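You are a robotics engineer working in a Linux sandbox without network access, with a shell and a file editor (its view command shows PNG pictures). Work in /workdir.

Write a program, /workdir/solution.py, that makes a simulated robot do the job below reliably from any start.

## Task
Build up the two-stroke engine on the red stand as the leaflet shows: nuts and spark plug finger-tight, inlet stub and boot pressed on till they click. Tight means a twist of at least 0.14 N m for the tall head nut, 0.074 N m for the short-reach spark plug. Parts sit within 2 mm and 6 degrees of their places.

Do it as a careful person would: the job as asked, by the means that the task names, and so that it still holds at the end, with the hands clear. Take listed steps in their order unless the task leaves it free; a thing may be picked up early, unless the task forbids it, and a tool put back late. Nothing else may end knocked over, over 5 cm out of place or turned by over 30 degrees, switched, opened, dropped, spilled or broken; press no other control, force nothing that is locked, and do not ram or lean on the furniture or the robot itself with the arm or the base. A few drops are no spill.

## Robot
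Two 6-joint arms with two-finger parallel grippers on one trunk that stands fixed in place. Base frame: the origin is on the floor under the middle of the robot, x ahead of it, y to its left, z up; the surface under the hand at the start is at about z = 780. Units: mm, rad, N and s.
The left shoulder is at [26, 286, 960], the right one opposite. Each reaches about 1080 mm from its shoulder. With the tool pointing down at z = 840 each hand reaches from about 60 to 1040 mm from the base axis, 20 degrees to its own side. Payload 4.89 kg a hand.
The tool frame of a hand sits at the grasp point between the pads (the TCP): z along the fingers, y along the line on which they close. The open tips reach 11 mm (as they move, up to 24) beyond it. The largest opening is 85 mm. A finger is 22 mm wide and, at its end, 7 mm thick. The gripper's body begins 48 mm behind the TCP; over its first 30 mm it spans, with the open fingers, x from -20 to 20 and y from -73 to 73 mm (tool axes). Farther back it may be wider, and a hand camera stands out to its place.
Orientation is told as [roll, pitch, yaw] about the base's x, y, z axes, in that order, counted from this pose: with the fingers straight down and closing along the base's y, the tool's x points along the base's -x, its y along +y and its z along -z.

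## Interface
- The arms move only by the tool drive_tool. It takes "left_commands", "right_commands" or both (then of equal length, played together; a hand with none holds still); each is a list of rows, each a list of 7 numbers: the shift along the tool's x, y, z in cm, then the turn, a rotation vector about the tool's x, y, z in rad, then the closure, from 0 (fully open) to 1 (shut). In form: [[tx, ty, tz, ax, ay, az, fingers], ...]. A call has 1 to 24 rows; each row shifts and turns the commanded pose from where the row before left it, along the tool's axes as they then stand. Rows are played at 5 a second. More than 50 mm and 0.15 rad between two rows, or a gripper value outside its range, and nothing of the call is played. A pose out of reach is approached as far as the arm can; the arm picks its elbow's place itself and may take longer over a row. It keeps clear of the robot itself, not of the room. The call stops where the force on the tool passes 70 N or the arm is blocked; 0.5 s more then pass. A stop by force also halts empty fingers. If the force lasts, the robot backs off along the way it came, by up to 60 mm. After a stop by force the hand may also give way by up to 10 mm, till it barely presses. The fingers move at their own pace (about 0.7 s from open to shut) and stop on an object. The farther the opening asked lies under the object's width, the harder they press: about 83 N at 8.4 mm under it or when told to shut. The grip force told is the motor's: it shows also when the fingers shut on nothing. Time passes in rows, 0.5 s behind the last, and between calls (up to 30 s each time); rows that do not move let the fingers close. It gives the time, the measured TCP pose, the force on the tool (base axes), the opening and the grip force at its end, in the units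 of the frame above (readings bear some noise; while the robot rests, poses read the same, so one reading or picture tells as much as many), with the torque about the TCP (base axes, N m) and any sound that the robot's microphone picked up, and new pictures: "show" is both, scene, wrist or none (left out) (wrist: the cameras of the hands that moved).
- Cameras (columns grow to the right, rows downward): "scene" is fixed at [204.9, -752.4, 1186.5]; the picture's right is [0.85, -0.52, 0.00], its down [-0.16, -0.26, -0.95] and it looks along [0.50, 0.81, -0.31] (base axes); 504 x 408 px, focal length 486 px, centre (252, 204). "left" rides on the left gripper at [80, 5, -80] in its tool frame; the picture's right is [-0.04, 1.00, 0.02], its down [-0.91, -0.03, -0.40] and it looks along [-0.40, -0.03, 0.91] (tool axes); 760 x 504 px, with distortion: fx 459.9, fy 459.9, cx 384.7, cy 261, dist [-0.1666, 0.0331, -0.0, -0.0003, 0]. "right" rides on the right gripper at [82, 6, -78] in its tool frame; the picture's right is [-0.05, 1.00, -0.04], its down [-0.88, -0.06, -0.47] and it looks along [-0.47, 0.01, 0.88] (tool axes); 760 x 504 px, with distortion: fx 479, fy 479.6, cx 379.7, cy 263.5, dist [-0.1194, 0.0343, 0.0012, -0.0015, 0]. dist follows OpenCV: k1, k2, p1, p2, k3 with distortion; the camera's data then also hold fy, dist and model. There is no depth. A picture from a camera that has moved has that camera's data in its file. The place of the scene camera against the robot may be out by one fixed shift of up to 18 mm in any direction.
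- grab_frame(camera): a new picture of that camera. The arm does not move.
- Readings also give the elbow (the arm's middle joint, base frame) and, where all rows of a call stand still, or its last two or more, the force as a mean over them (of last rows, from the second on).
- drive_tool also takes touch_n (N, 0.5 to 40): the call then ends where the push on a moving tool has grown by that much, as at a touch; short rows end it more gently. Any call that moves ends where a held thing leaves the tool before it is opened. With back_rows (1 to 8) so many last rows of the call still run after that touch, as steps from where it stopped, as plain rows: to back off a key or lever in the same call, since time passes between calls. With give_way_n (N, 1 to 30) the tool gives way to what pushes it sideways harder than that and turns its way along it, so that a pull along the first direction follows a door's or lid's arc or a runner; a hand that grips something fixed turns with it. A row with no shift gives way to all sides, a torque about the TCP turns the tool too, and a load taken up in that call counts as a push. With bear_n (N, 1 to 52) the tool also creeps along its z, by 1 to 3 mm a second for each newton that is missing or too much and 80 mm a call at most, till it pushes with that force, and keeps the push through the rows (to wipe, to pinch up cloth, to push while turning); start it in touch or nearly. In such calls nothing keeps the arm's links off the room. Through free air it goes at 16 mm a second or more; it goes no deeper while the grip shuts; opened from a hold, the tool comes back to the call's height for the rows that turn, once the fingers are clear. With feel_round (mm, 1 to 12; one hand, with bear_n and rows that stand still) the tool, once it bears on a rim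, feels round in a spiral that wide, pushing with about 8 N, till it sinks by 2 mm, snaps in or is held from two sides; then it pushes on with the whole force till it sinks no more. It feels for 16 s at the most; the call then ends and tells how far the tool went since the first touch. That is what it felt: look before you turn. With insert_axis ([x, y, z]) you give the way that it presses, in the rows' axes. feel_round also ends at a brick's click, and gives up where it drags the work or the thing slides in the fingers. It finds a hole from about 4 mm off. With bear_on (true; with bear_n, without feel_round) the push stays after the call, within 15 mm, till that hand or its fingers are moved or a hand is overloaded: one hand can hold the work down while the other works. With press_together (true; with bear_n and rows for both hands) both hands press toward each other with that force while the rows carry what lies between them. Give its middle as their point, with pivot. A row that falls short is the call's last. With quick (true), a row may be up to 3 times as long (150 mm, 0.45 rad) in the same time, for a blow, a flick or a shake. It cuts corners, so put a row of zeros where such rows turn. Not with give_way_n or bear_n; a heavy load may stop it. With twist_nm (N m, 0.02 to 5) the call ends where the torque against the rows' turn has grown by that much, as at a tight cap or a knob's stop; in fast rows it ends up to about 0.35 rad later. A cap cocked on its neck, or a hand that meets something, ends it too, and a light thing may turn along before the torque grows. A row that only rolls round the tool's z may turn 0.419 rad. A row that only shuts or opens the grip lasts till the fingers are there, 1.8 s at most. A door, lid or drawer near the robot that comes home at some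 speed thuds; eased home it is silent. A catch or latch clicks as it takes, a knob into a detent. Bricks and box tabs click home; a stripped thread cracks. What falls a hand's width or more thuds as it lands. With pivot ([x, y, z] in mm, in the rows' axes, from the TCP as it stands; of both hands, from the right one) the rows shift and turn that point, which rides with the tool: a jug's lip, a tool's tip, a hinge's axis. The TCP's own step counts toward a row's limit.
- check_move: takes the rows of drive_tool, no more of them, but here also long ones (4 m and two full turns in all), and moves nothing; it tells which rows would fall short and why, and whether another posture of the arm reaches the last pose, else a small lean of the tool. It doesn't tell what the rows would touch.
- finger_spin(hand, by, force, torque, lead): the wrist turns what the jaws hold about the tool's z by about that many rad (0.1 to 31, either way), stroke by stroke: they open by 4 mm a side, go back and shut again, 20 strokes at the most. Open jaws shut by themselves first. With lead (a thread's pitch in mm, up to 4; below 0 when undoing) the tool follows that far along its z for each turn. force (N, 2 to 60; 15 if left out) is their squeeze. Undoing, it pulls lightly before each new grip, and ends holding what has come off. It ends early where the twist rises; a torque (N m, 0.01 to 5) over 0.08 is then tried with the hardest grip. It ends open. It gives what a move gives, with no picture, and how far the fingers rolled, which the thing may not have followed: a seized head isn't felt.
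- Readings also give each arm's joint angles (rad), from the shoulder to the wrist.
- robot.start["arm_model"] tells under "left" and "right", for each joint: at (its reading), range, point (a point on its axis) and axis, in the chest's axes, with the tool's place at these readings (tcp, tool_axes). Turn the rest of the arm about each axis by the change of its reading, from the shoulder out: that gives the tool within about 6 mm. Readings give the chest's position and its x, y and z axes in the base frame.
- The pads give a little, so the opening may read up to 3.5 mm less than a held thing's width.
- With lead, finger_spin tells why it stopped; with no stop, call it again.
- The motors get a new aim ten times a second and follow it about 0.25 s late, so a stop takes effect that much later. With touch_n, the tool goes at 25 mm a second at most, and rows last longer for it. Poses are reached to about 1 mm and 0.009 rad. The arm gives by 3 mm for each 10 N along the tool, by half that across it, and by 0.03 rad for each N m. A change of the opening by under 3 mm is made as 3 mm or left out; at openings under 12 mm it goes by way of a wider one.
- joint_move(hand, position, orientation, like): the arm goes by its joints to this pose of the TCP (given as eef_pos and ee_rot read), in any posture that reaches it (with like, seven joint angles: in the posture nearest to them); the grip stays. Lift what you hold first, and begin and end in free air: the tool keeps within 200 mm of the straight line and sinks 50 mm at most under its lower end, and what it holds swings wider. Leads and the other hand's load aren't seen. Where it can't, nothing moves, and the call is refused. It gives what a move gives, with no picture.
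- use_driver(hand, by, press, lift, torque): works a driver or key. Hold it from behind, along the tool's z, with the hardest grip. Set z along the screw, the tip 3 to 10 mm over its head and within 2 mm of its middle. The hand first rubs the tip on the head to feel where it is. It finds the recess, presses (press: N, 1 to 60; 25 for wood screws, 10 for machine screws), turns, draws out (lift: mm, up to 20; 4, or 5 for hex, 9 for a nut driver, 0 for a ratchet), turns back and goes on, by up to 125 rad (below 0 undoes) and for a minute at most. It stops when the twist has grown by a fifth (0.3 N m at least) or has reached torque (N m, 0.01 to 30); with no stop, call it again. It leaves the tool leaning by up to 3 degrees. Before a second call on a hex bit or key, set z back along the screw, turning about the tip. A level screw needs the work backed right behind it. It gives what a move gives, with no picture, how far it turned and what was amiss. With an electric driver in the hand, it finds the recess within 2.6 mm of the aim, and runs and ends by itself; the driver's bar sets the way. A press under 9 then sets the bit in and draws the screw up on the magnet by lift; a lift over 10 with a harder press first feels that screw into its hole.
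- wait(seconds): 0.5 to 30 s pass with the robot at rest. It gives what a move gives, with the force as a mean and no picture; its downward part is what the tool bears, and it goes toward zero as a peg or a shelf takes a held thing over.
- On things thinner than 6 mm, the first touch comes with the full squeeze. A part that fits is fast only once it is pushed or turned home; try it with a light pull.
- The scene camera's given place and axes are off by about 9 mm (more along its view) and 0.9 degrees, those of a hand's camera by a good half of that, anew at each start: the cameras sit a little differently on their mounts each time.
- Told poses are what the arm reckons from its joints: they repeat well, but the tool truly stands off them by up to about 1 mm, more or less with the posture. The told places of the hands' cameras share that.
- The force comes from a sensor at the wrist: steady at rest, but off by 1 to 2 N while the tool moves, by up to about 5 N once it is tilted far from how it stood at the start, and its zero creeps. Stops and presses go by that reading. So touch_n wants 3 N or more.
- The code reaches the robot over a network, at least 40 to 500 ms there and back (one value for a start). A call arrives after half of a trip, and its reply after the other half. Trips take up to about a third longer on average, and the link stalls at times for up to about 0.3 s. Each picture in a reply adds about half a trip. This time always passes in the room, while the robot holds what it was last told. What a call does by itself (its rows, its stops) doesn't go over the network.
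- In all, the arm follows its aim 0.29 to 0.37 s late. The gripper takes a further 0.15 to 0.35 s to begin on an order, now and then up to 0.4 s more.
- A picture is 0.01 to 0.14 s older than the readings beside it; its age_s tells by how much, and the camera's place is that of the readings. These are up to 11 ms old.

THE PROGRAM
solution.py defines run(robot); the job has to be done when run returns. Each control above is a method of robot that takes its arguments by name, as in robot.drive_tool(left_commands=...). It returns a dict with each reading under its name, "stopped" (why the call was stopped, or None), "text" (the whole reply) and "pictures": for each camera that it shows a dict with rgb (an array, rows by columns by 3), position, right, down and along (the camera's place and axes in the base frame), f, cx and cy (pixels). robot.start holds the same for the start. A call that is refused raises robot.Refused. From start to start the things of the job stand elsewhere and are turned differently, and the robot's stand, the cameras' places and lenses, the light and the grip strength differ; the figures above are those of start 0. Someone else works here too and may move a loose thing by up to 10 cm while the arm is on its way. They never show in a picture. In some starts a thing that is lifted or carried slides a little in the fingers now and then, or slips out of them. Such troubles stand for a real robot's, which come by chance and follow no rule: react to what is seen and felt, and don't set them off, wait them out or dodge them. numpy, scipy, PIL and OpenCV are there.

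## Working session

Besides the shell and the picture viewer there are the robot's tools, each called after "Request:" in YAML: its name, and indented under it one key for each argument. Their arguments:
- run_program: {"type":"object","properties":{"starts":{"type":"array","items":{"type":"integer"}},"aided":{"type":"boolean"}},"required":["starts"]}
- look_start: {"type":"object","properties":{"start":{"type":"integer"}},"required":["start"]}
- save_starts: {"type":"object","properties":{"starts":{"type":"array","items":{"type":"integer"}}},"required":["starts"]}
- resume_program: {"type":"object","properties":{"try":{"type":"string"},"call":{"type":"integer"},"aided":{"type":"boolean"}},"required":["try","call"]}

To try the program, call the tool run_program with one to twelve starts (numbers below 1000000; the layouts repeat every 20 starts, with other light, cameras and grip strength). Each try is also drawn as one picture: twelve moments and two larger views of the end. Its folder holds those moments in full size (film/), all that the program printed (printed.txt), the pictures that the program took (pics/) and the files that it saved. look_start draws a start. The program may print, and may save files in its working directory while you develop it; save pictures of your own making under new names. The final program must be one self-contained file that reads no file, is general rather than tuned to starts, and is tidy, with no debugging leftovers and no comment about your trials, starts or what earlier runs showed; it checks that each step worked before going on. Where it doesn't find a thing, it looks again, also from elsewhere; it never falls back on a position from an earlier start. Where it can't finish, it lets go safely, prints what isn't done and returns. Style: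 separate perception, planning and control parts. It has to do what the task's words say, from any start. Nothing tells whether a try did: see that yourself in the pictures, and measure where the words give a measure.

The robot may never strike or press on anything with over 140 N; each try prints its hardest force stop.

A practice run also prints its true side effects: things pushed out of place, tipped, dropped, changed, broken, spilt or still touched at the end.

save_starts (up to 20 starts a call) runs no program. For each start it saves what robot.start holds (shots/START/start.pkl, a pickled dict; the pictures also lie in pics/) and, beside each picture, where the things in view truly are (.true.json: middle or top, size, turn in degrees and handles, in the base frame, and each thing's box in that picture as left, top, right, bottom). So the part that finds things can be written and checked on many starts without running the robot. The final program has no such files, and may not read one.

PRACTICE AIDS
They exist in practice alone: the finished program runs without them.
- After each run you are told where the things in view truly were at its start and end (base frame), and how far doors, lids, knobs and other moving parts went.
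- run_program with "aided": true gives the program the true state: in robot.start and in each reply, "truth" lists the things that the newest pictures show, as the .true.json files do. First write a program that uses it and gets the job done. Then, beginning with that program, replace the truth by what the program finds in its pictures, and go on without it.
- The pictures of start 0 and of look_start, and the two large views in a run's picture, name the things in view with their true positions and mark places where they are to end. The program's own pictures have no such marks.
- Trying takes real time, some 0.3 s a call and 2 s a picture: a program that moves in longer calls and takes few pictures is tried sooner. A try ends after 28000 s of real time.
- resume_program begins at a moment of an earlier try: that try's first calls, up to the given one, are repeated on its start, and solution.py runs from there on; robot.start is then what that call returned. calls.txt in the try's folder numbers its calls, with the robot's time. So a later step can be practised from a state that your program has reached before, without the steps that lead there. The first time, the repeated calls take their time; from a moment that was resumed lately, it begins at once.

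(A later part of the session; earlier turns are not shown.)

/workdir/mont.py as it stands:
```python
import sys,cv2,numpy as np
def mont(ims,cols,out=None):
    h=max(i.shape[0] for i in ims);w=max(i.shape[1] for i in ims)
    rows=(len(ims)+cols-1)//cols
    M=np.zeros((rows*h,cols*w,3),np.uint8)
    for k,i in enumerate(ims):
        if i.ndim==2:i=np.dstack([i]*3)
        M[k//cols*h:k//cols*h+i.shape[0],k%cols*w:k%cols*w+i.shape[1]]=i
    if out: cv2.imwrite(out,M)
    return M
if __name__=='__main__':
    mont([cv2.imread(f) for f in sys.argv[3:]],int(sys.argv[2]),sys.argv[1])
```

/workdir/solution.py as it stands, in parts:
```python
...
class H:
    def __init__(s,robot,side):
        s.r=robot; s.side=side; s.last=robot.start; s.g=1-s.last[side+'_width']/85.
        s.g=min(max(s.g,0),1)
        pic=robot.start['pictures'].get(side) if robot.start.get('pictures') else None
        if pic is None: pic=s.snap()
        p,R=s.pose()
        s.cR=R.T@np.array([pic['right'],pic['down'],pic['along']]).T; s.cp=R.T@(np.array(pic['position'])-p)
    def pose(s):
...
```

```bash
cd /workdir; mkdir -p src
cat > src/a_geometry.py <<'E'
"""Builds up the top end of a two-stroke engine with two arms.

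The file has five parts: geometry, perception, planning, control and the job itself.
Lengths are in mm and angles in rad, in the robot's base frame unless told otherwise.
"""
from dataclasses import dataclass, field, replace

import cv2
import numpy as np
from scipy import ndimage
from scipy.optimize import least_squares
from scipy.sparse import coo_matrix
from scipy.sparse.csgraph import connected_components
from scipy.spatial.transform import Rotation

# =====================================================================================
# Geometry
# =====================================================================================

UP = np.array([0.0, 0.0, 1.0])
FLAT = np.array([1.0, 1.0, 0.0])
FINGERS_DOWN = np.diag([-1.0, 1.0, -1.0])


def norm(v):
    return np.linalg.norm(v, axis=-1)


def unit(v):
    v = np.asarray(v, float)
    return v / np.maximum(norm(v), 1e-12)[..., None]


def turn(vector):
    return Rotation.from_rotvec(vector).as_matrix()


def turn_z(angle):
    c, s = np.cos(angle), np.sin(angle)
    return np.array([[c, -s, 0.0], [s, c, 0.0], [0.0, 0.0, 1.0]])


def turn_y(angle):
    c, s = np.cos(angle), np.sin(angle)
    return np.array([[c, 0.0, s], [0.0, 1.0, 0.0], [-s, 0.0, c]])


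def turn_vector(matrix):
    return Rotation.from_matrix(matrix).as_rotvec()


def turn_between(a, b):
    """The shortest rotation that takes direction a to direction b."""
    axis = np.cross(a, b)
    return turn(unit(axis) * np.arctan2(norm(axis), np.dot(a, b)))


def wrap(angle, period=2 * np.pi):
    return (angle + period / 2) % period - period / 2


def heading(v):
    return np.arctan2(v[1], v[0])


def at_height(p, z):
    return np.array([p[0], p[1], z], float)


def tool_axes(yaw, lean=0.0):
    """Tool orientation whose fingers lean by `lean` from straight down toward the heading `yaw`."""
    return turn_z(yaw) @ turn_y(-lean) @ FINGERS_DOWN


@dataclass
class Pose:
    """A rigid frame with a uniform scale."""
    p: np.ndarray
    R: np.ndarray = field(default_factory=lambda: np.eye(3))
    scale: float = 1.0

    def __call__(self, points):
        return np.asarray(points, float) @ self.R.T * self.scale + self.p

    def __matmul__(self, other):
        return Pose(self(other.p), self.R @ other.R, self.scale * other.scale)

    def inverse(self):
        return Pose(-self.R.T @ self.p / self.scale, self.R.T, 1 / self.scale)

    def shifted(self, by):
        return Pose(self.p + by, self.R, self.scale)

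    @property
    def yaw(self):
        return heading(self.R[:, 0])

    @property
    def axis(self):
        return self.R[:, 2]

    @property
    def tilt(self):
        return np.arccos(np.clip(self.R[2, 2], -1, 1))


E
cat > src/b_camera.py <<'E'
# =====================================================================================
# Perception: cameras
# =====================================================================================

class Mount:
    """How a hand camera truly sits, relative to the place that the robot tells for it."""

    def __init__(self):
        self.error = Pose(np.zeros(3))


class View:
    """One picture with its camera model."""

    def __init__(self, picture, mount):
        self.rgb = np.ascontiguousarray(picture["rgb"], np.uint8)
        self.mount = mount
        axes = np.array([picture["right"], picture["down"], picture["along"]], float).T
        self.told = Pose(np.array(picture["position"], float), Rotation.from_matrix(axes).as_matrix())
        self.focal = np.array([picture["f"], picture.get("fy", picture["f"])], float)
        self.centre = np.array([picture["cx"], picture["cy"]], float)
        self.dist = np.array(picture.get("dist", np.zeros(5)), float)
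        self.free = np.ones(self.rgb.shape[:2], np.uint8)
        self._tones = None

    @property
    def pose(self):
        return self.told @ self.mount.error

    @property
    def tones(self):
        """Log brightness and two colour contrasts, which shadows hardly change."""
        if self._tones is None:
            r, g, b = np.moveaxis(np.log(cv2.GaussianBlur(self.rgb.astype(np.float32), (0, 0), 0.7) + 20), 2, 0)
            self._tones = np.dstack([(r + g + b) / 3, 1.5 * (r - g), 1.5 * ((r + g) / 2 - b)])
        return self._tones

    def project(self, points):
        pose = self.pose
        q = (np.asarray(points, float) - pose.p) @ pose.R
        depth = np.maximum(q[..., 2], 1.0)
        x, y = q[..., 0] / depth, q[..., 1] / depth
        k1, k2, p1, p2, k3 = self.dist
        r2 = np.minimum(x * x + y * y, 2.0)
        radial = 1 + r2 * (k1 + r2 * (k2 + r2 * k3))
        u = x * radial + 2 * p1 * x * y + p2 * (r2 + 2 * x * x)
        v = y * radial + p1 * (r2 + 2 * y * y) + 2 * p2 * x * y
        return np.stack([u, v], -1) * self.focal + self.centre

    def camera_rays(self, pixels):
        seen = (np.asarray(pixels, float).reshape(-1, 1, 2) - self.centre) / self.focal
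        flat = cv2.undistortPointsIter(seen, np.eye(3), self.dist, None, None, (cv2.TERM_CRITERIA_COUNT, 30, 0))
        return unit(np.c_[flat[:, 0], np.ones(len(flat))])

    def on_level(self, pixels, z):
        """Where the rays through these pixels meet the level plane at height z."""
        pose = self.pose
        rays = self.camera_rays(pixels) @ pose.R.T
        return pose.p + rays * ((z - pose.p[2]) / rays[:, 2:])

    def sees(self, pixels):
        """Which pixels lie inside the picture and are not covered by the hand."""
        return sample(self.free, pixels, cv2.INTER_NEAREST, cv2.BORDER_CONSTANT) > 0


def sample(image, pixels, how=cv2.INTER_LINEAR, border=cv2.BORDER_REPLICATE):
    pixels = np.asarray(pixels, np.float32)
    grid = pixels if pixels.ndim == 3 else pixels.reshape(-1, 1, 2)
    values = cv2.remap(image, grid, None, how, borderMode=border)
    return values.reshape(pixels.shape[:-1] + image.shape[2:])


def feature_tracks(views):
    """Points seen in several views, as arrays of (track number, view number, ray in the camera)."""
    sift = cv2.SIFT_create(1500, contrastThreshold=0.012)
    rays, descriptors = [], []
    for view in views:
        grey = cv2.cvtColor(view.rgb, cv2.COLOR_RGB2GRAY)
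        keys, described = sift.detectAndCompute(grey, cv2.erode(view.free, np.ones((15, 15))))
        small = [i for i, key in enumerate(keys) if key.size < 14]
        rays.append(view.camera_rays(np.array([keys[i].pt for i in small]) - 0.25))
        descriptors.append(described[small])
    first = np.cumsum([0] + [len(r) for r in rays])
    links = []
    for a in range(len(views)):
        for b in range(a):
            matches = cv2.BFMatcher().knnMatch(descriptors[a], descriptors[b], k=2)
            pairs = np.array([(m.queryIdx, m.trainIdx) for m, n in matches if m.distance < 0.75 * n.distance], int)
            pairs = pairs.reshape(-1, 2)
            one, two = views[a].pose, views[b].pose
            across = unit(np.cross(rays[a][pairs[:, 0]] @ one.R.T, rays[b][pairs[:, 1]] @ two.R.T))
            links.append(pairs[np.abs(across @ (one.p - two.p)) < 30] + first[[a, b]])
    links = np.vstack(links)
    graph = coo_matrix((np.ones(len(links)), links.T), shape=(first[-1], first[-1]))
    track = connected_components(graph, directed=False)[1]
    owner = np.repeat(np.arange(len(views)), np.diff(first))
    counts = np.zeros((track.max() + 1, len(views)), int)
    np.add.at(counts, (track, owner), 1)
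    keep = ((counts.max(1) == 1) & (counts.sum(1) > 1))[track]
    return track[keep], owner[keep], np.vstack(rays)[keep]


def triangulate(track, origins, rays):
    across = np.eye(3) - rays[:, :, None] * rays[:, None, :]
    lhs = np.tile(np.eye(3) * 1e-9, (track.max() + 1, 1, 1))
    rhs = np.zeros((track.max() + 1, 3, 1))
    np.add.at(lhs, track, across)
    np.add.at(rhs, track, across @ origins[:, :, None])
    return np.linalg.solve(lhs, rhs)[track, :, 0]


def calibrate(views):
    """Sets the views' mount so that their rays meet. Returns the points seen and their spread in pixels."""
    track, owner, rays = feature_tracks(views)
    places = np.array([view.told.p for view in views])
    axes = np.array([view.told.R for view in views])

    def misses(x, use):
        origins = (places + axes @ x[:3])[owner[use]]
        world = np.einsum("nij,nj->ni", (axes @ turn(x[3:] / 500))[owner[use]], rays[use])
        points = triangulate(track[use], origins, world)
        return (unit(points - origins) - world) * views[0].focal[0], points

    x = np.zeros(6)
    every = np.ones(len(track), bool)
    for limit, softness in ((25, 2.0), (4, 0.7), (1.8, 0.4)):
        miss, points = misses(x, every)
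        wrong = (norm(miss) > limit) | (np.abs(points[:, 2] - 860) > 160)
        use = ~np.isin(track, track[wrong])
        x = least_squares(lambda x: np.r_[misses(x, use)[0].ravel(), x / 50], x, loss="soft_l1", f_scale=softness).x
    views[0].mount.error = Pose(x[:3], turn(x[3:] / 500))
    miss, points = misses(x, use)
    return points, np.median(norm(miss))


E
cat > dev/data.py <<'E'
import glob,pickle,sys,os,time,json
sys.path.insert(0,'/workdir')
from mont import mont
for f in sorted(glob.glob('/workdir/src/*.py')): exec(compile(open(f).read(),f,'exec'))
np.set_printoptions(precision=2,suppress=True,linewidth=170)
def survey(s):
    d=[x for x in glob.glob(f'/workdir/runs/00[567]_start{s}')][0]
    L=pickle.load(open(d+'/log.pkl','rb')); fs=sorted(glob.glob(d+'/pics/*.png'))[3:]
    M={'left':Mount(),'right':Mount()}; out=[]
    for e,f in zip(L['log'],fs):
        assert e['side'] in f
        v=View(dict(e['cam'],rgb=cv2.imread(f)[:,:,::-1]),M[e['side']]); v.tag=e['tag']; v.side=e['side']; v.read=e['read']; v.target=e['target']
        v.tool=Pose(np.array(e['read'][v.side+'_eef_pos']),Rotation.from_euler('xyz',e['read'][v.side+'_ee_rot']).as_matrix()@FINGERS_DOWN)
        if 'mask_hand' in globals(): mask_hand(v,v.tool,85)
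        out.append(v)
    cf=f'/workdir/dev/cal/{s}.pkl'
    if os.path.exists(cf):
        for k,(p,R) in pickle.load(open(cf,'rb')).items(): M[k].error=Pose(p,R)
    return out,L['truth']
E
mkdir -p dev/cal; cat > dev/t_cal.py <<'E'
from data import *
for s in range(20):
    V,T=survey(s); c={}
    zs=[t['foot_top_z'][0] for t in T if t['name'][:4] in('holl','rubb')]
    for side in ('left','right'):
        vs=[v for v in V if v.side==side and v.tag in('over','board','engine')]
        vs[0].mount.error=Pose(np.zeros(3))
        b=[v for v in vs if v.tag!='engine']
        calibrate(b); e0=vs[0].mount.error
        t=time.time(); pts,sp=calibrate(vs); e=vs[0].mount.error; c[side]=(e.p,e.R)
        h,ed=np.histogram(pts[:,2],np.arange(760,810,1.)); h=ndimage.gaussian_filter1d(h*1.,0.8); pk=[i for i in range(1,48) if h[i]>h[i-1] and h[i]>=h[i+1] and h[i]>h.max()*.15]
        print(s,side,len(pts),round(sp,2),e.p,np.degrees(turn_vector(e.R)),'d',e0.p-e.p,np.degrees(turn_vector(e0.R.T@e.R)),round(time.time()-t,1),ed[pk]+.5,max(zs))
    pickle.dump(c,open(f'cal/{s}.pkl','wb'))
E
cd dev; python3 t_cal.py
```

```text
0 left 2076 0.2 [ 3.34 -8.08 11.08] [0.28 0.19 0.21] d [-0.08 -0.25 -1.37] [ 0.03 -0.03  0.15] 1.5 [779.5] 788.0
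0 right 1580 0.22 [-2.11  2.42 -6.21] [ 0.05 -0.04 -0.33] d [-0.01  0.12  0.6 ] [ 0.04  0.01 -0.16] 1.3 [780.5 784.5 788.5 792.5 799.5 802.5 806.5] 788.0
1 left 1317 0.26 [-1.45  5.42 -6.83] [ 0.61  0.34 -0.14] d [-0.18 -1.25  0.8 ] [ 0.11 -0.07  0.17] 1.3 [783.5] 792.0
1 right 1414 0.27 [6.99 1.44 0.92] [ 0.02  0.09 -0.06] d [-0.03  0.21  0.2 ] [-0.06  0.02 -0.04] 1.3 [784.5 789.5 793.5] 792.0
2 left 1911 0.17 [ 1.61 -1.98 -5.33] [0.31 0.11 0.2 ] d [ 0.42 -0.25  1.32] [ 0.01  0.1  -0.26] 1.3 [785.5] 796.0
2 right 732 0.26 [-1.92  1.87 -5.65] [-0.23 -0.5   0.34] d [ 0.47 -0.27 -0.  ] [ 0.06  0.07 -0.1 ] 1.3 [785.5 793.5 797.5 804.5 807.5] 796.0
3 left 1661 0.14 [-2.92  0.78 -6.12] [0.07 0.12 0.15] d [-0.31  0.19 -0.39] [-0.01 -0.03  0.01] 1.5 [771.5 795.5] 781.0
3 right 1925 0.22 [3.22 1.2  1.98] [-0.53 -0.13  0.14] d [-0.36 -0.1  -0.3 ] [ 0.   -0.07  0.14] 1.3 [771.5 778.5 781.5 784.5 788.5 792.5 799.5 801.5 804.5 807.5] 781.0
4 left 1349 0.24 [6.89 2.74 3.6 ] [ 0.06 -0.43  0.35] d [-0.72  0.61 -0.38] [-0.01 -0.04 -0.26] 1.4 [779.5] 790.0
4 right 1059 0.23 [0.07 1.88 2.04] [-0.35  0.35  0.2 ] d [-0.23 -0.18 -0.84] [ 0.05 -0.03 -0.01] 1.4 [779.5 784.5 788.5 791.5 796.5 804.5 807.5] 790.0
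5 left 1264 0.21 [ 4.54 -0.75  0.08] [ 0.29 -0.26 -0.1 ] d [ 0.19  0.78 -0.53] [-0.01  0.03 -0.13] 1.4 [784.5] 795.0
5 right 1513 0.27 [ 1.16  3.65 -1.19] [ 0.06 -0.1   0.23] d [ 0.09 -0.59 -0.92] [ 0.13  0.05 -0.25] 1.2 [786.5 792.5 795.5 803.5] 795.0
6 left 1581 0.17 [ 4.34  2.85 -2.45] [0.32 0.12 0.04] d [-0.44 -0.04 -0.35] [ 0.03 -0.08  0.11] 1.5 [775.5] 785.0
6 right 1573 0.16 [ 0.95 -2.3  11.57] [ 0.21  0.09 -0.26] d [0.04 0.   0.39] [ 0.    0.01 -0.04] 1.2 [775.5] 785.0
7 left 1913 0.17 [-1.51 -2.64 -1.7 ] [-0.33  0.15 -0.31] d [ 0.15 -0.16  0.29] [-0.03  0.01  0.06] 1.3 [783.5] 793.0
7 right 1984 0.17 [-1.37 -0.02 -0.21] [-0.45  0.07  0.34] d [-0.3  -0.4  -0.38] [ 0.01 -0.04  0.05] 1.2 [783.5 793.5 799.5 802.5 805.5] 793.0
8 left 1959 0.17 [ 4.67 -0.25  7.38] [ 0.12 -0.24  0.01] d [-0.44 -0.03  0.87] [ 0.03 -0.07  0.05] 1.4 [771.5] 781.0
8 right 1332 0.19 [-0.26  1.19  0.14] [0.35 0.33 0.1 ] d [0.24 0.1  0.79] [-0.02  0.04 -0.05] 1.2 [772.5 780.5 784.5 792.5 797.5 801.5 804.5] 781.0
9 left 1725 0.17 [-3.95 -4.42  3.28] [-0.15 -0.   -0.39] d [-0.49 -0.44  0.1 ] [ 0.09 -0.1   0.14] 1.3 [777.5] 787.0
9 right 1587 0.17 [ 0.32 -0.48 -7.07] [ 0.15 -0.03 -0.12] d [0.05 0.02 0.16] [-0.02  0.02 -0.05] 1.3 [778.5 782.5 788.5 793.5 797.5 800.5 804.5] 787.0
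10 left 2299 0.22 [2.22 0.55 2.44] [-0.41  0.24 -0.26] d [ 0.23  0.33 -1.81] [-0.07  0.05 -0.11] 1.4 [776.5] 787.0
10 right 1923 0.16 [5.83 3.57 2.75] [-0.31  0.51 -0.25] d [-0.08 -0.02  0.49] [ 0.01  0.   -0.04] 1.3 [776.5 787.5] 787.0
11 left 1680 0.17 [-2.67 -1.61 -3.09] [-0.06 -0.36  0.34] d [-0.45  0.46 -2.09] [-0.02 -0.08  0.15] 1.4 [783.5] 792.0
11 right 2193 0.19 [-2.28  2.2  -2.07] [-0.09  0.24 -0.61] d [ 0.27 -0.2   1.35] [-0.01  0.03 -0.01] 1.3 [782.5 786.5 793.5 801.5 803.5] 792.0
12 left 1610 0.16 [ 1.48 -3.06 -3.89] [ 0.08 -0.46 -0.28] d [ 0.18 -0.39 -0.36] [-0.    0.    0.07] 1.3 [781.5] 790.0
12 right 1295 0.18 [-4.83 -3.73 -0.8 ] [ 0.14 -0.17  0.  ] d [-0.13  0.03 -0.34] [-0.02 -0.01 -0.04] 1.2 [781.5 788.5 794.5 801.5 804.5 806.5] 790.0
13 left 3444 0.11 [-8.71 -2.88  4.32] [ 0.21 -0.16 -0.49] d [-2.7   1.91 -3.25] [-0.03 -0.18 -0.04] 2.1 [772.5] 781.0
13 right 2240 0.24 [  0.93  -3.58 -11.77] [0.1  0.13 0.2 ] d [-0.83 -0.54 -0.92] [ 0.08 -0.16  0.28] 1.3 [771.5 775.5 778.5 782.5 788.5 793.5 797.5 799.5] 781.0
14 left 1232 0.15 [ 5.31  4.55 -1.56] [-0.1   0.42  0.09] d [0.07 0.15 0.18] [-0.01  0.01  0.  ] 1.3 [786.5] 797.0
14 right 1332 0.2 [ 1.98 -2.26  5.07] [ 0.11 -0.1   0.31] d [-0.19  0.15  0.28] [-0.02 -0.03  0.03] 1.2 [787.5 793.5 797.5] 797.0
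15 left 1695 0.16 [ 3.2  -1.84 -9.82] [-0.49 -0.23 -0.05] d [-0.05  0.27 -0.66] [-0.04  0.04 -0.19] 1.4 [785.5] 795.0
15 right 1048 0.2 [2.83 1.77 0.46] [-0.06  0.22  0.02] d [0.12 0.01 0.02] [-0.03  0.01  0.04] 1.4 [787.5 798.5 804.5 807.5] 795.0
16 left 1651 0.2 [ 3.59 -3.82 -9.84] [ 0.29 -0.12  0.13] d [-0.36 -0.35 -0.52] [ 0.02 -0.07  0.14] 1.4 [783.5] 793.0
16 right 1238 0.24 [-4.04  0.81 -6.  ] [ 0.49 -0.03  0.46] d [-0.24 -0.12 -0.18] [ 0.02 -0.04  0.07] 1.3 [783.5 794.5 796.5 805.5] 793.0
17 left 1229 0.19 [ 3.44 -0.97 -6.33] [-0.27  0.61 -0.12] d [ 0.05  0.18 -0.98] [-0.02 -0.    0.03] 1.4 [773.5 798.5] 782.0
17 right 1188 0.17 [-0.98  5.54 17.08] [-0.21  0.19 -0.41] d [ 0.15  0.35 -0.35] [-0.07 -0.01  0.05] 1.1 [773.5 777.5 782.5 785.5 795.5 806.5] 782.0
18 left 1631 0.17 [0.65 2.6  7.37] [-0.27  0.32  0.47] d [-0.08 -0.37  0.4 ] [ 0.01 -0.02  0.03] 1.5 [772.5 798.5] 781.0
18 right 1387 0.2 [3.83 1.65 1.91] [-0.02  0.2  -0.11] d [-0.21  0.04 -0.5 ] [-0.01 -0.04  0.12] 1.2 [771.5 776.5 785.5 788.5 791.5 795.5] 781.0
19 left 1798 0.15 [3.07 2.9  1.37] [ 0.28  0.02 -0.11] d [ 0.14 -0.24 -0.98] [0.04 0.01 0.03] 1.4 [783.5] 793.0
19 right 1546 0.16 [-2.11  0.46  3.38] [-0.5  -0.11 -0.26] d [-0.15 -0.09  0.84] [ 0.03  0.   -0.04] 1.1 [784.5 792.5 795.5 797.5 803.5] 793.0
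```

```bash
cd /workdir/dev
cat > t_fing.py <<'E'
from data import *
ims=[];acc=0
Y,Z=np.meshgrid(np.arange(-75,75,.2),np.arange(20,-50,-.2))
for s in range(20):
    V,T=survey(s)
    for side in('left','right'):
        vs=[v for v in V if v.side==side]
        tm=[v.tool.inverse()@v.told for v in vs]
        m=Pose(np.mean([t.p for t in tm],0),Rotation.from_matrix([t.R for t in tm]).mean().as_matrix())
        e=m@vs[0].mount.error
        if s<6:print(s,side,np.std([t.p for t in tm],0),e.p,e.R[:,2],vs[0].focal)
        v=vs[1]; tool=v.told@m.inverse()
        P=tool(np.dstack([Y*0+11,Y,Z]))
        im=sample(v.rgb,v.project(P),border=cv2.BORDER_CONSTANT)[:,:,::-1]; ims.append(im); acc=acc+im/40.
a=np.clip(acc*1.7,0,255).astype(np.uint8)
a=cv2.resize(a,None,fx=2,fy=2)
for y in range(-70,71,10): cv2.line(a,(int((y+75)*10),0),(int((y+75)*10),20),(255,255,255),1); cv2.putText(a,str(y),(int((y+75)*10),35),0,.4,(255,255,255))
for z in range(20,-50,-10): cv2.line(a,(740,int((20-z)*10)),(760,int((20-z)*10)),(255,255,255),1); cv2.putText(a,str(z),(765,int((20-z)*10)),0,.4,(255,255,255))
cv2.imwrite('../v/a.png',np.vstack([a,mont([cv2.resize(i,None,fx=.5,fy=.5) for i in ims[:8]],4)]))
E
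python3 t_fing.py
```

```text
0 left [0.13 0.2  0.23] [ 83.33   7.58 -67.05] [-0.4  -0.02  0.92] [459.9 459.9]
0 right [0.14 0.24 0.14] [ 82.74   2.94 -83.32] [-0.47  0.01  0.88] [479.  479.6]
1 left [0.33 0.17 0.12] [ 78.57   0.5  -87.33] [-0.37 -0.04  0.93] [538.3 539.2]
1 right [0.18 0.2  0.12] [ 76.04   5.43 -75.42] [-0.46 -0.01  0.89] [475.1 474.5]
2 left [0.15 0.17 0.18] [ 83.64   2.52 -83.76] [-0.36 -0.05  0.93] [452.1 451.4]
2 right [0.19 0.19 0.15] [ 76.75  -3.39 -82.95] [-0.45 -0.08  0.89] [533.2 534.8]
3 left [0.18 0.2  0.22] [ 85.15  -9.42 -87.12] [-0.45  0.    0.89] [526.6 525.2]
3 right [0.17 0.21 0.13] [ 73.83   8.68 -73.1 ] [-0.41 -0.04  0.91] [418.2 418.5]
4 left [0.31 0.18 0.25] [ 79.76   9.47 -77.6 ] [-0.41  0.05  0.91] [478.7 478.4]
4 right [0.15 0.2  0.16] [ 79.62  -1.53 -77.59] [-0.41 -0.05  0.91] [416.  416.6]
5 left [0.13 0.09 0.09] [ 82.09  -2.32 -76.45] [-0.46  0.02  0.89] [531.1 532.9]
5 right [0.15 0.12 0.2 ] [ 80.21  -2.51 -81.05] [-0.36 -0.02  0.93] [500.  500.4]
```

View /workdir/v/a.png

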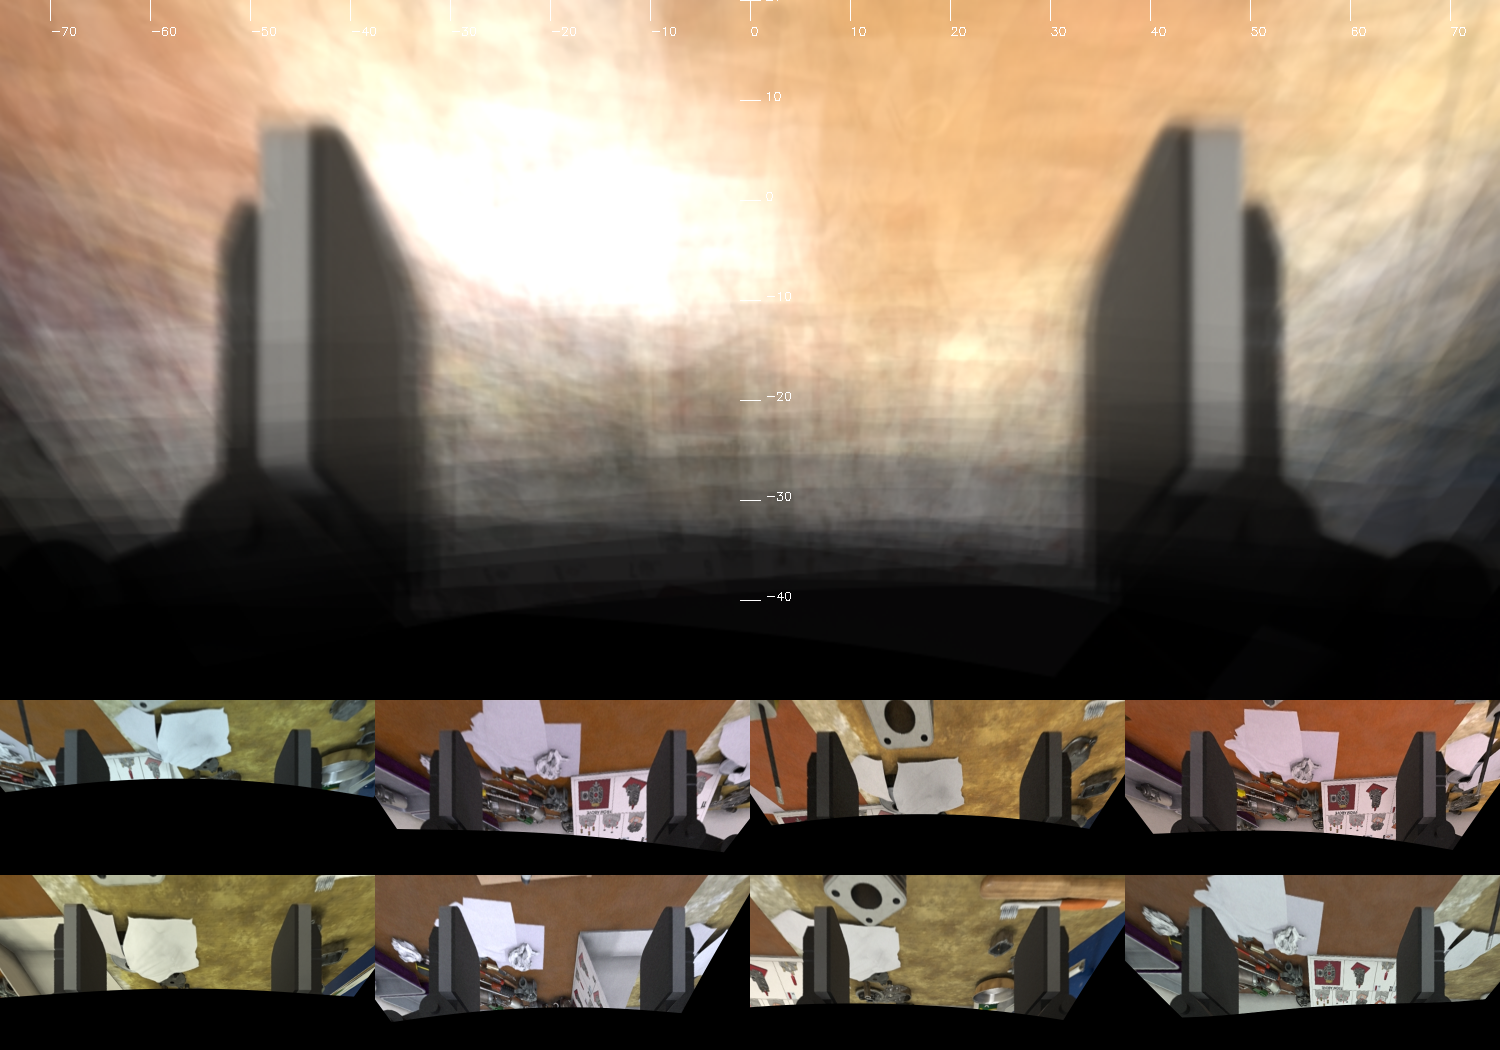

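```bash
cd /workdir/dev
cat >> data.py <<'E'
def scale_of(T):
    nom={'finn':(84,97,79),'gree':(76,76),'cyli':(84,84,24),'reed':(40,46,40),'rubb':(31,31,32)}
    a=np.array([(x,n) for t in T for x,n in zip(t.get('size',()),nom.get(t['name'][:4],()))]); return a[:,0]@a[:,1]/(a[:,1]@a[:,1])
def rect(v,pose,z,x0,x1,y0,y1,k=4,grid=10):
    X,Y=np.meshgrid(np.arange(x0,x1,1/k),np.arange(y1,y0,-1/k))
    im=sample(v.rgb,v.project(pose(np.dstack([X,Y,X*0+z]))),cv2.INTER_CUBIC,cv2.BORDER_CONSTANT)[:,:,::-1].copy()
    for x in range(-300,300,grid):
        for y in range(-300,300,grid): cv2.circle(im,(int((x-x0)*k),int((y1-y)*k)),2 if x==0 or y==0 else 1,(0,255,0) if x*y else (255,0,0),-1)
    return im
def tpose(T,name,i=0):
    t=[t for t in T if t['name'].startswith(name)][i]
    return Pose(np.array([*t['centre'][:2],t['foot_top_z'][0]]),turn_z(np.radians(t['yaw'])),scale_of(T))
def runview(f,mount):
    return View(dict(json.load(open(f+'.json')),rgb=cv2.imread(f+'.png')[:,:,::-1]),mount)
E
cat > t1.py <<'E'
from data import *
V,T=survey(14); P=tpose(T,'stand'); print(P.scale)
E=[v for v in V if v.tag=='engine']
for name,(x0,x1,y0,y1),zs in (('plate',(-110,-85,-80,80),(0,20)),('deck',(-65,25,-45,45),(60,125)),('pocket',(40,95,-30,30),(40,75))):
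    sc=[]
    for z in np.arange(*zs):
        X,Y=np.meshgrid(np.arange(x0,x1,.5),np.arange(y0,y1,.5)); a=0
        for v in E:
            g=sample(v.tones,v.project(P(np.dstack([X,Y,X*0+z])))); gy,gx=np.gradient(g,axis=(0,1)); c=((gx+1j*gy)**2).sum(2); a=a+c/(abs(c)+.002)
        sc.append((abs(a)**3).mean())
    sc=np.array(sc); print(name,[(i+zs[0],round(sc[i],1)) for i in range(1,len(sc)-1) if sc[i]>sc[i-1] and sc[i]>sc[i+1]])
v=E[3]
side=Pose(P.p,P.R@turn([np.pi/2,0,0]),P.scale)
mont([rect(v,P,80,-80,110,-80,80),rect(E[1],P,58,-80,110,-80,80)],2,'../v/a.png')
E
python3 t1.py
```

```text
0.9570165011886449
plate [(11, np.float32(4.7))]
deck [(63, np.float32(2.1)), (80, np.float32(2.8)), (92, np.float32(6.2)), (116, np.float32(3.9))]
pocket [(52, np.float32(3.9)), (63, np.float32(3.1)), (67, np.float32(3.6)), (71, np.float32(3.7))]
```

View /workdir/v/a.png

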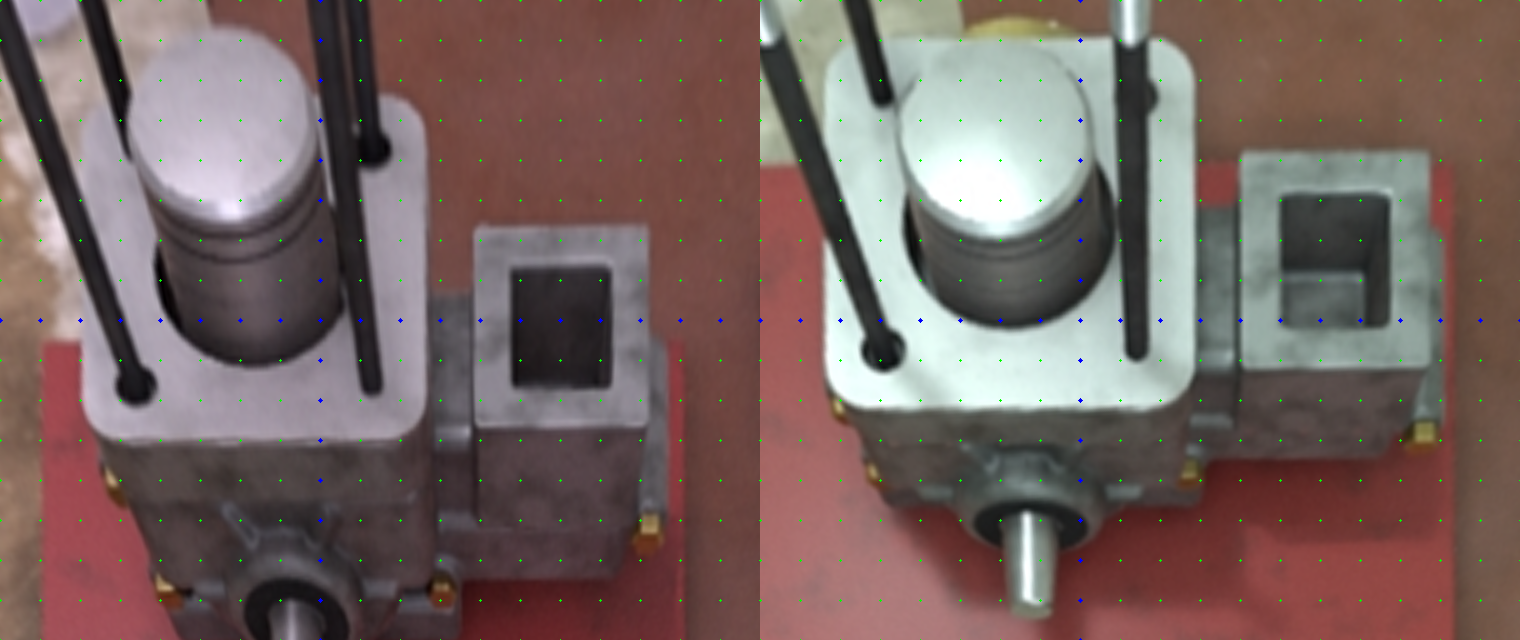

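```bash
cd /workdir/dev; cat > t1.py <<'E'
from data import *
V,T=survey(0); ML=V[0].mount; MR=V[1].mount; s=scale_of(T); print(s)
a=lambda f:runview('../runs/003_start0/pics/'+f,ML); b=lambda f:runview('../runs/004_start0/pics/'+f,MR)
ims=[rect(a('025_left'),tpose(T,'finn'),79,-50,50,-50,50,5),rect(a('027_left'),tpose(T,'cyli'),24,-50,50,-50,50,5),rect(a('027_left'),tpose(T,'cyli'),13,-50,50,-50,50,5),rect(a('029_left'),tpose(T,'green'),1.5,-50,50,-50,50,5),rect(a('031_left'),tpose(T,'copper'),.5,-50,50,-50,50,5)]
V1,T1=survey(2); B=tpose(T1,'finn'); B.R=B.R@turn([np.pi/2,0,0])
ims.append(rect([v for v in V1 if v.side=='left' and v.tag=='board'][2],B,55-6.5,-50,50,-10,90,5))
m1=mont(ims,3)
ims=[rect(b('083_right'),Pose(np.array([555,-322,798.]),turn_z(np.radians(47-90)),s),0,-37.5,37.5,-15,15,10,5),
rect(b('088_right'),Pose(np.array([700,-212,797.]),turn_z(np.radians(90)),s),0,-37.5,37.5,-15,15,10,5),
np.hstack([rect(b('081_right'),Pose(np.array([607,-119,795.]),turn_z(np.radians(-85)),s),0,-15,15,-15,15,10,5),rect(b('086_right'),tpose(T,'reed'),30,-45,45,-30,30,5)]),
np.hstack([rect(b('090_right'),tpose(T,'holl'),14,-10,10,-15,15,10,5),rect(b('090_right'),tpose(T,'head w',2),1,-10,10,-15,15,10,5),rect(b('083_right'),tpose(T,'rubb'),32,-35,35,-30,30,5)])]
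cv2.imwrite('../v/a.png',np.vstack([m1,mont(ims,2)]))
E
python3 t1.py
```

```text
0.9444308488323312
```

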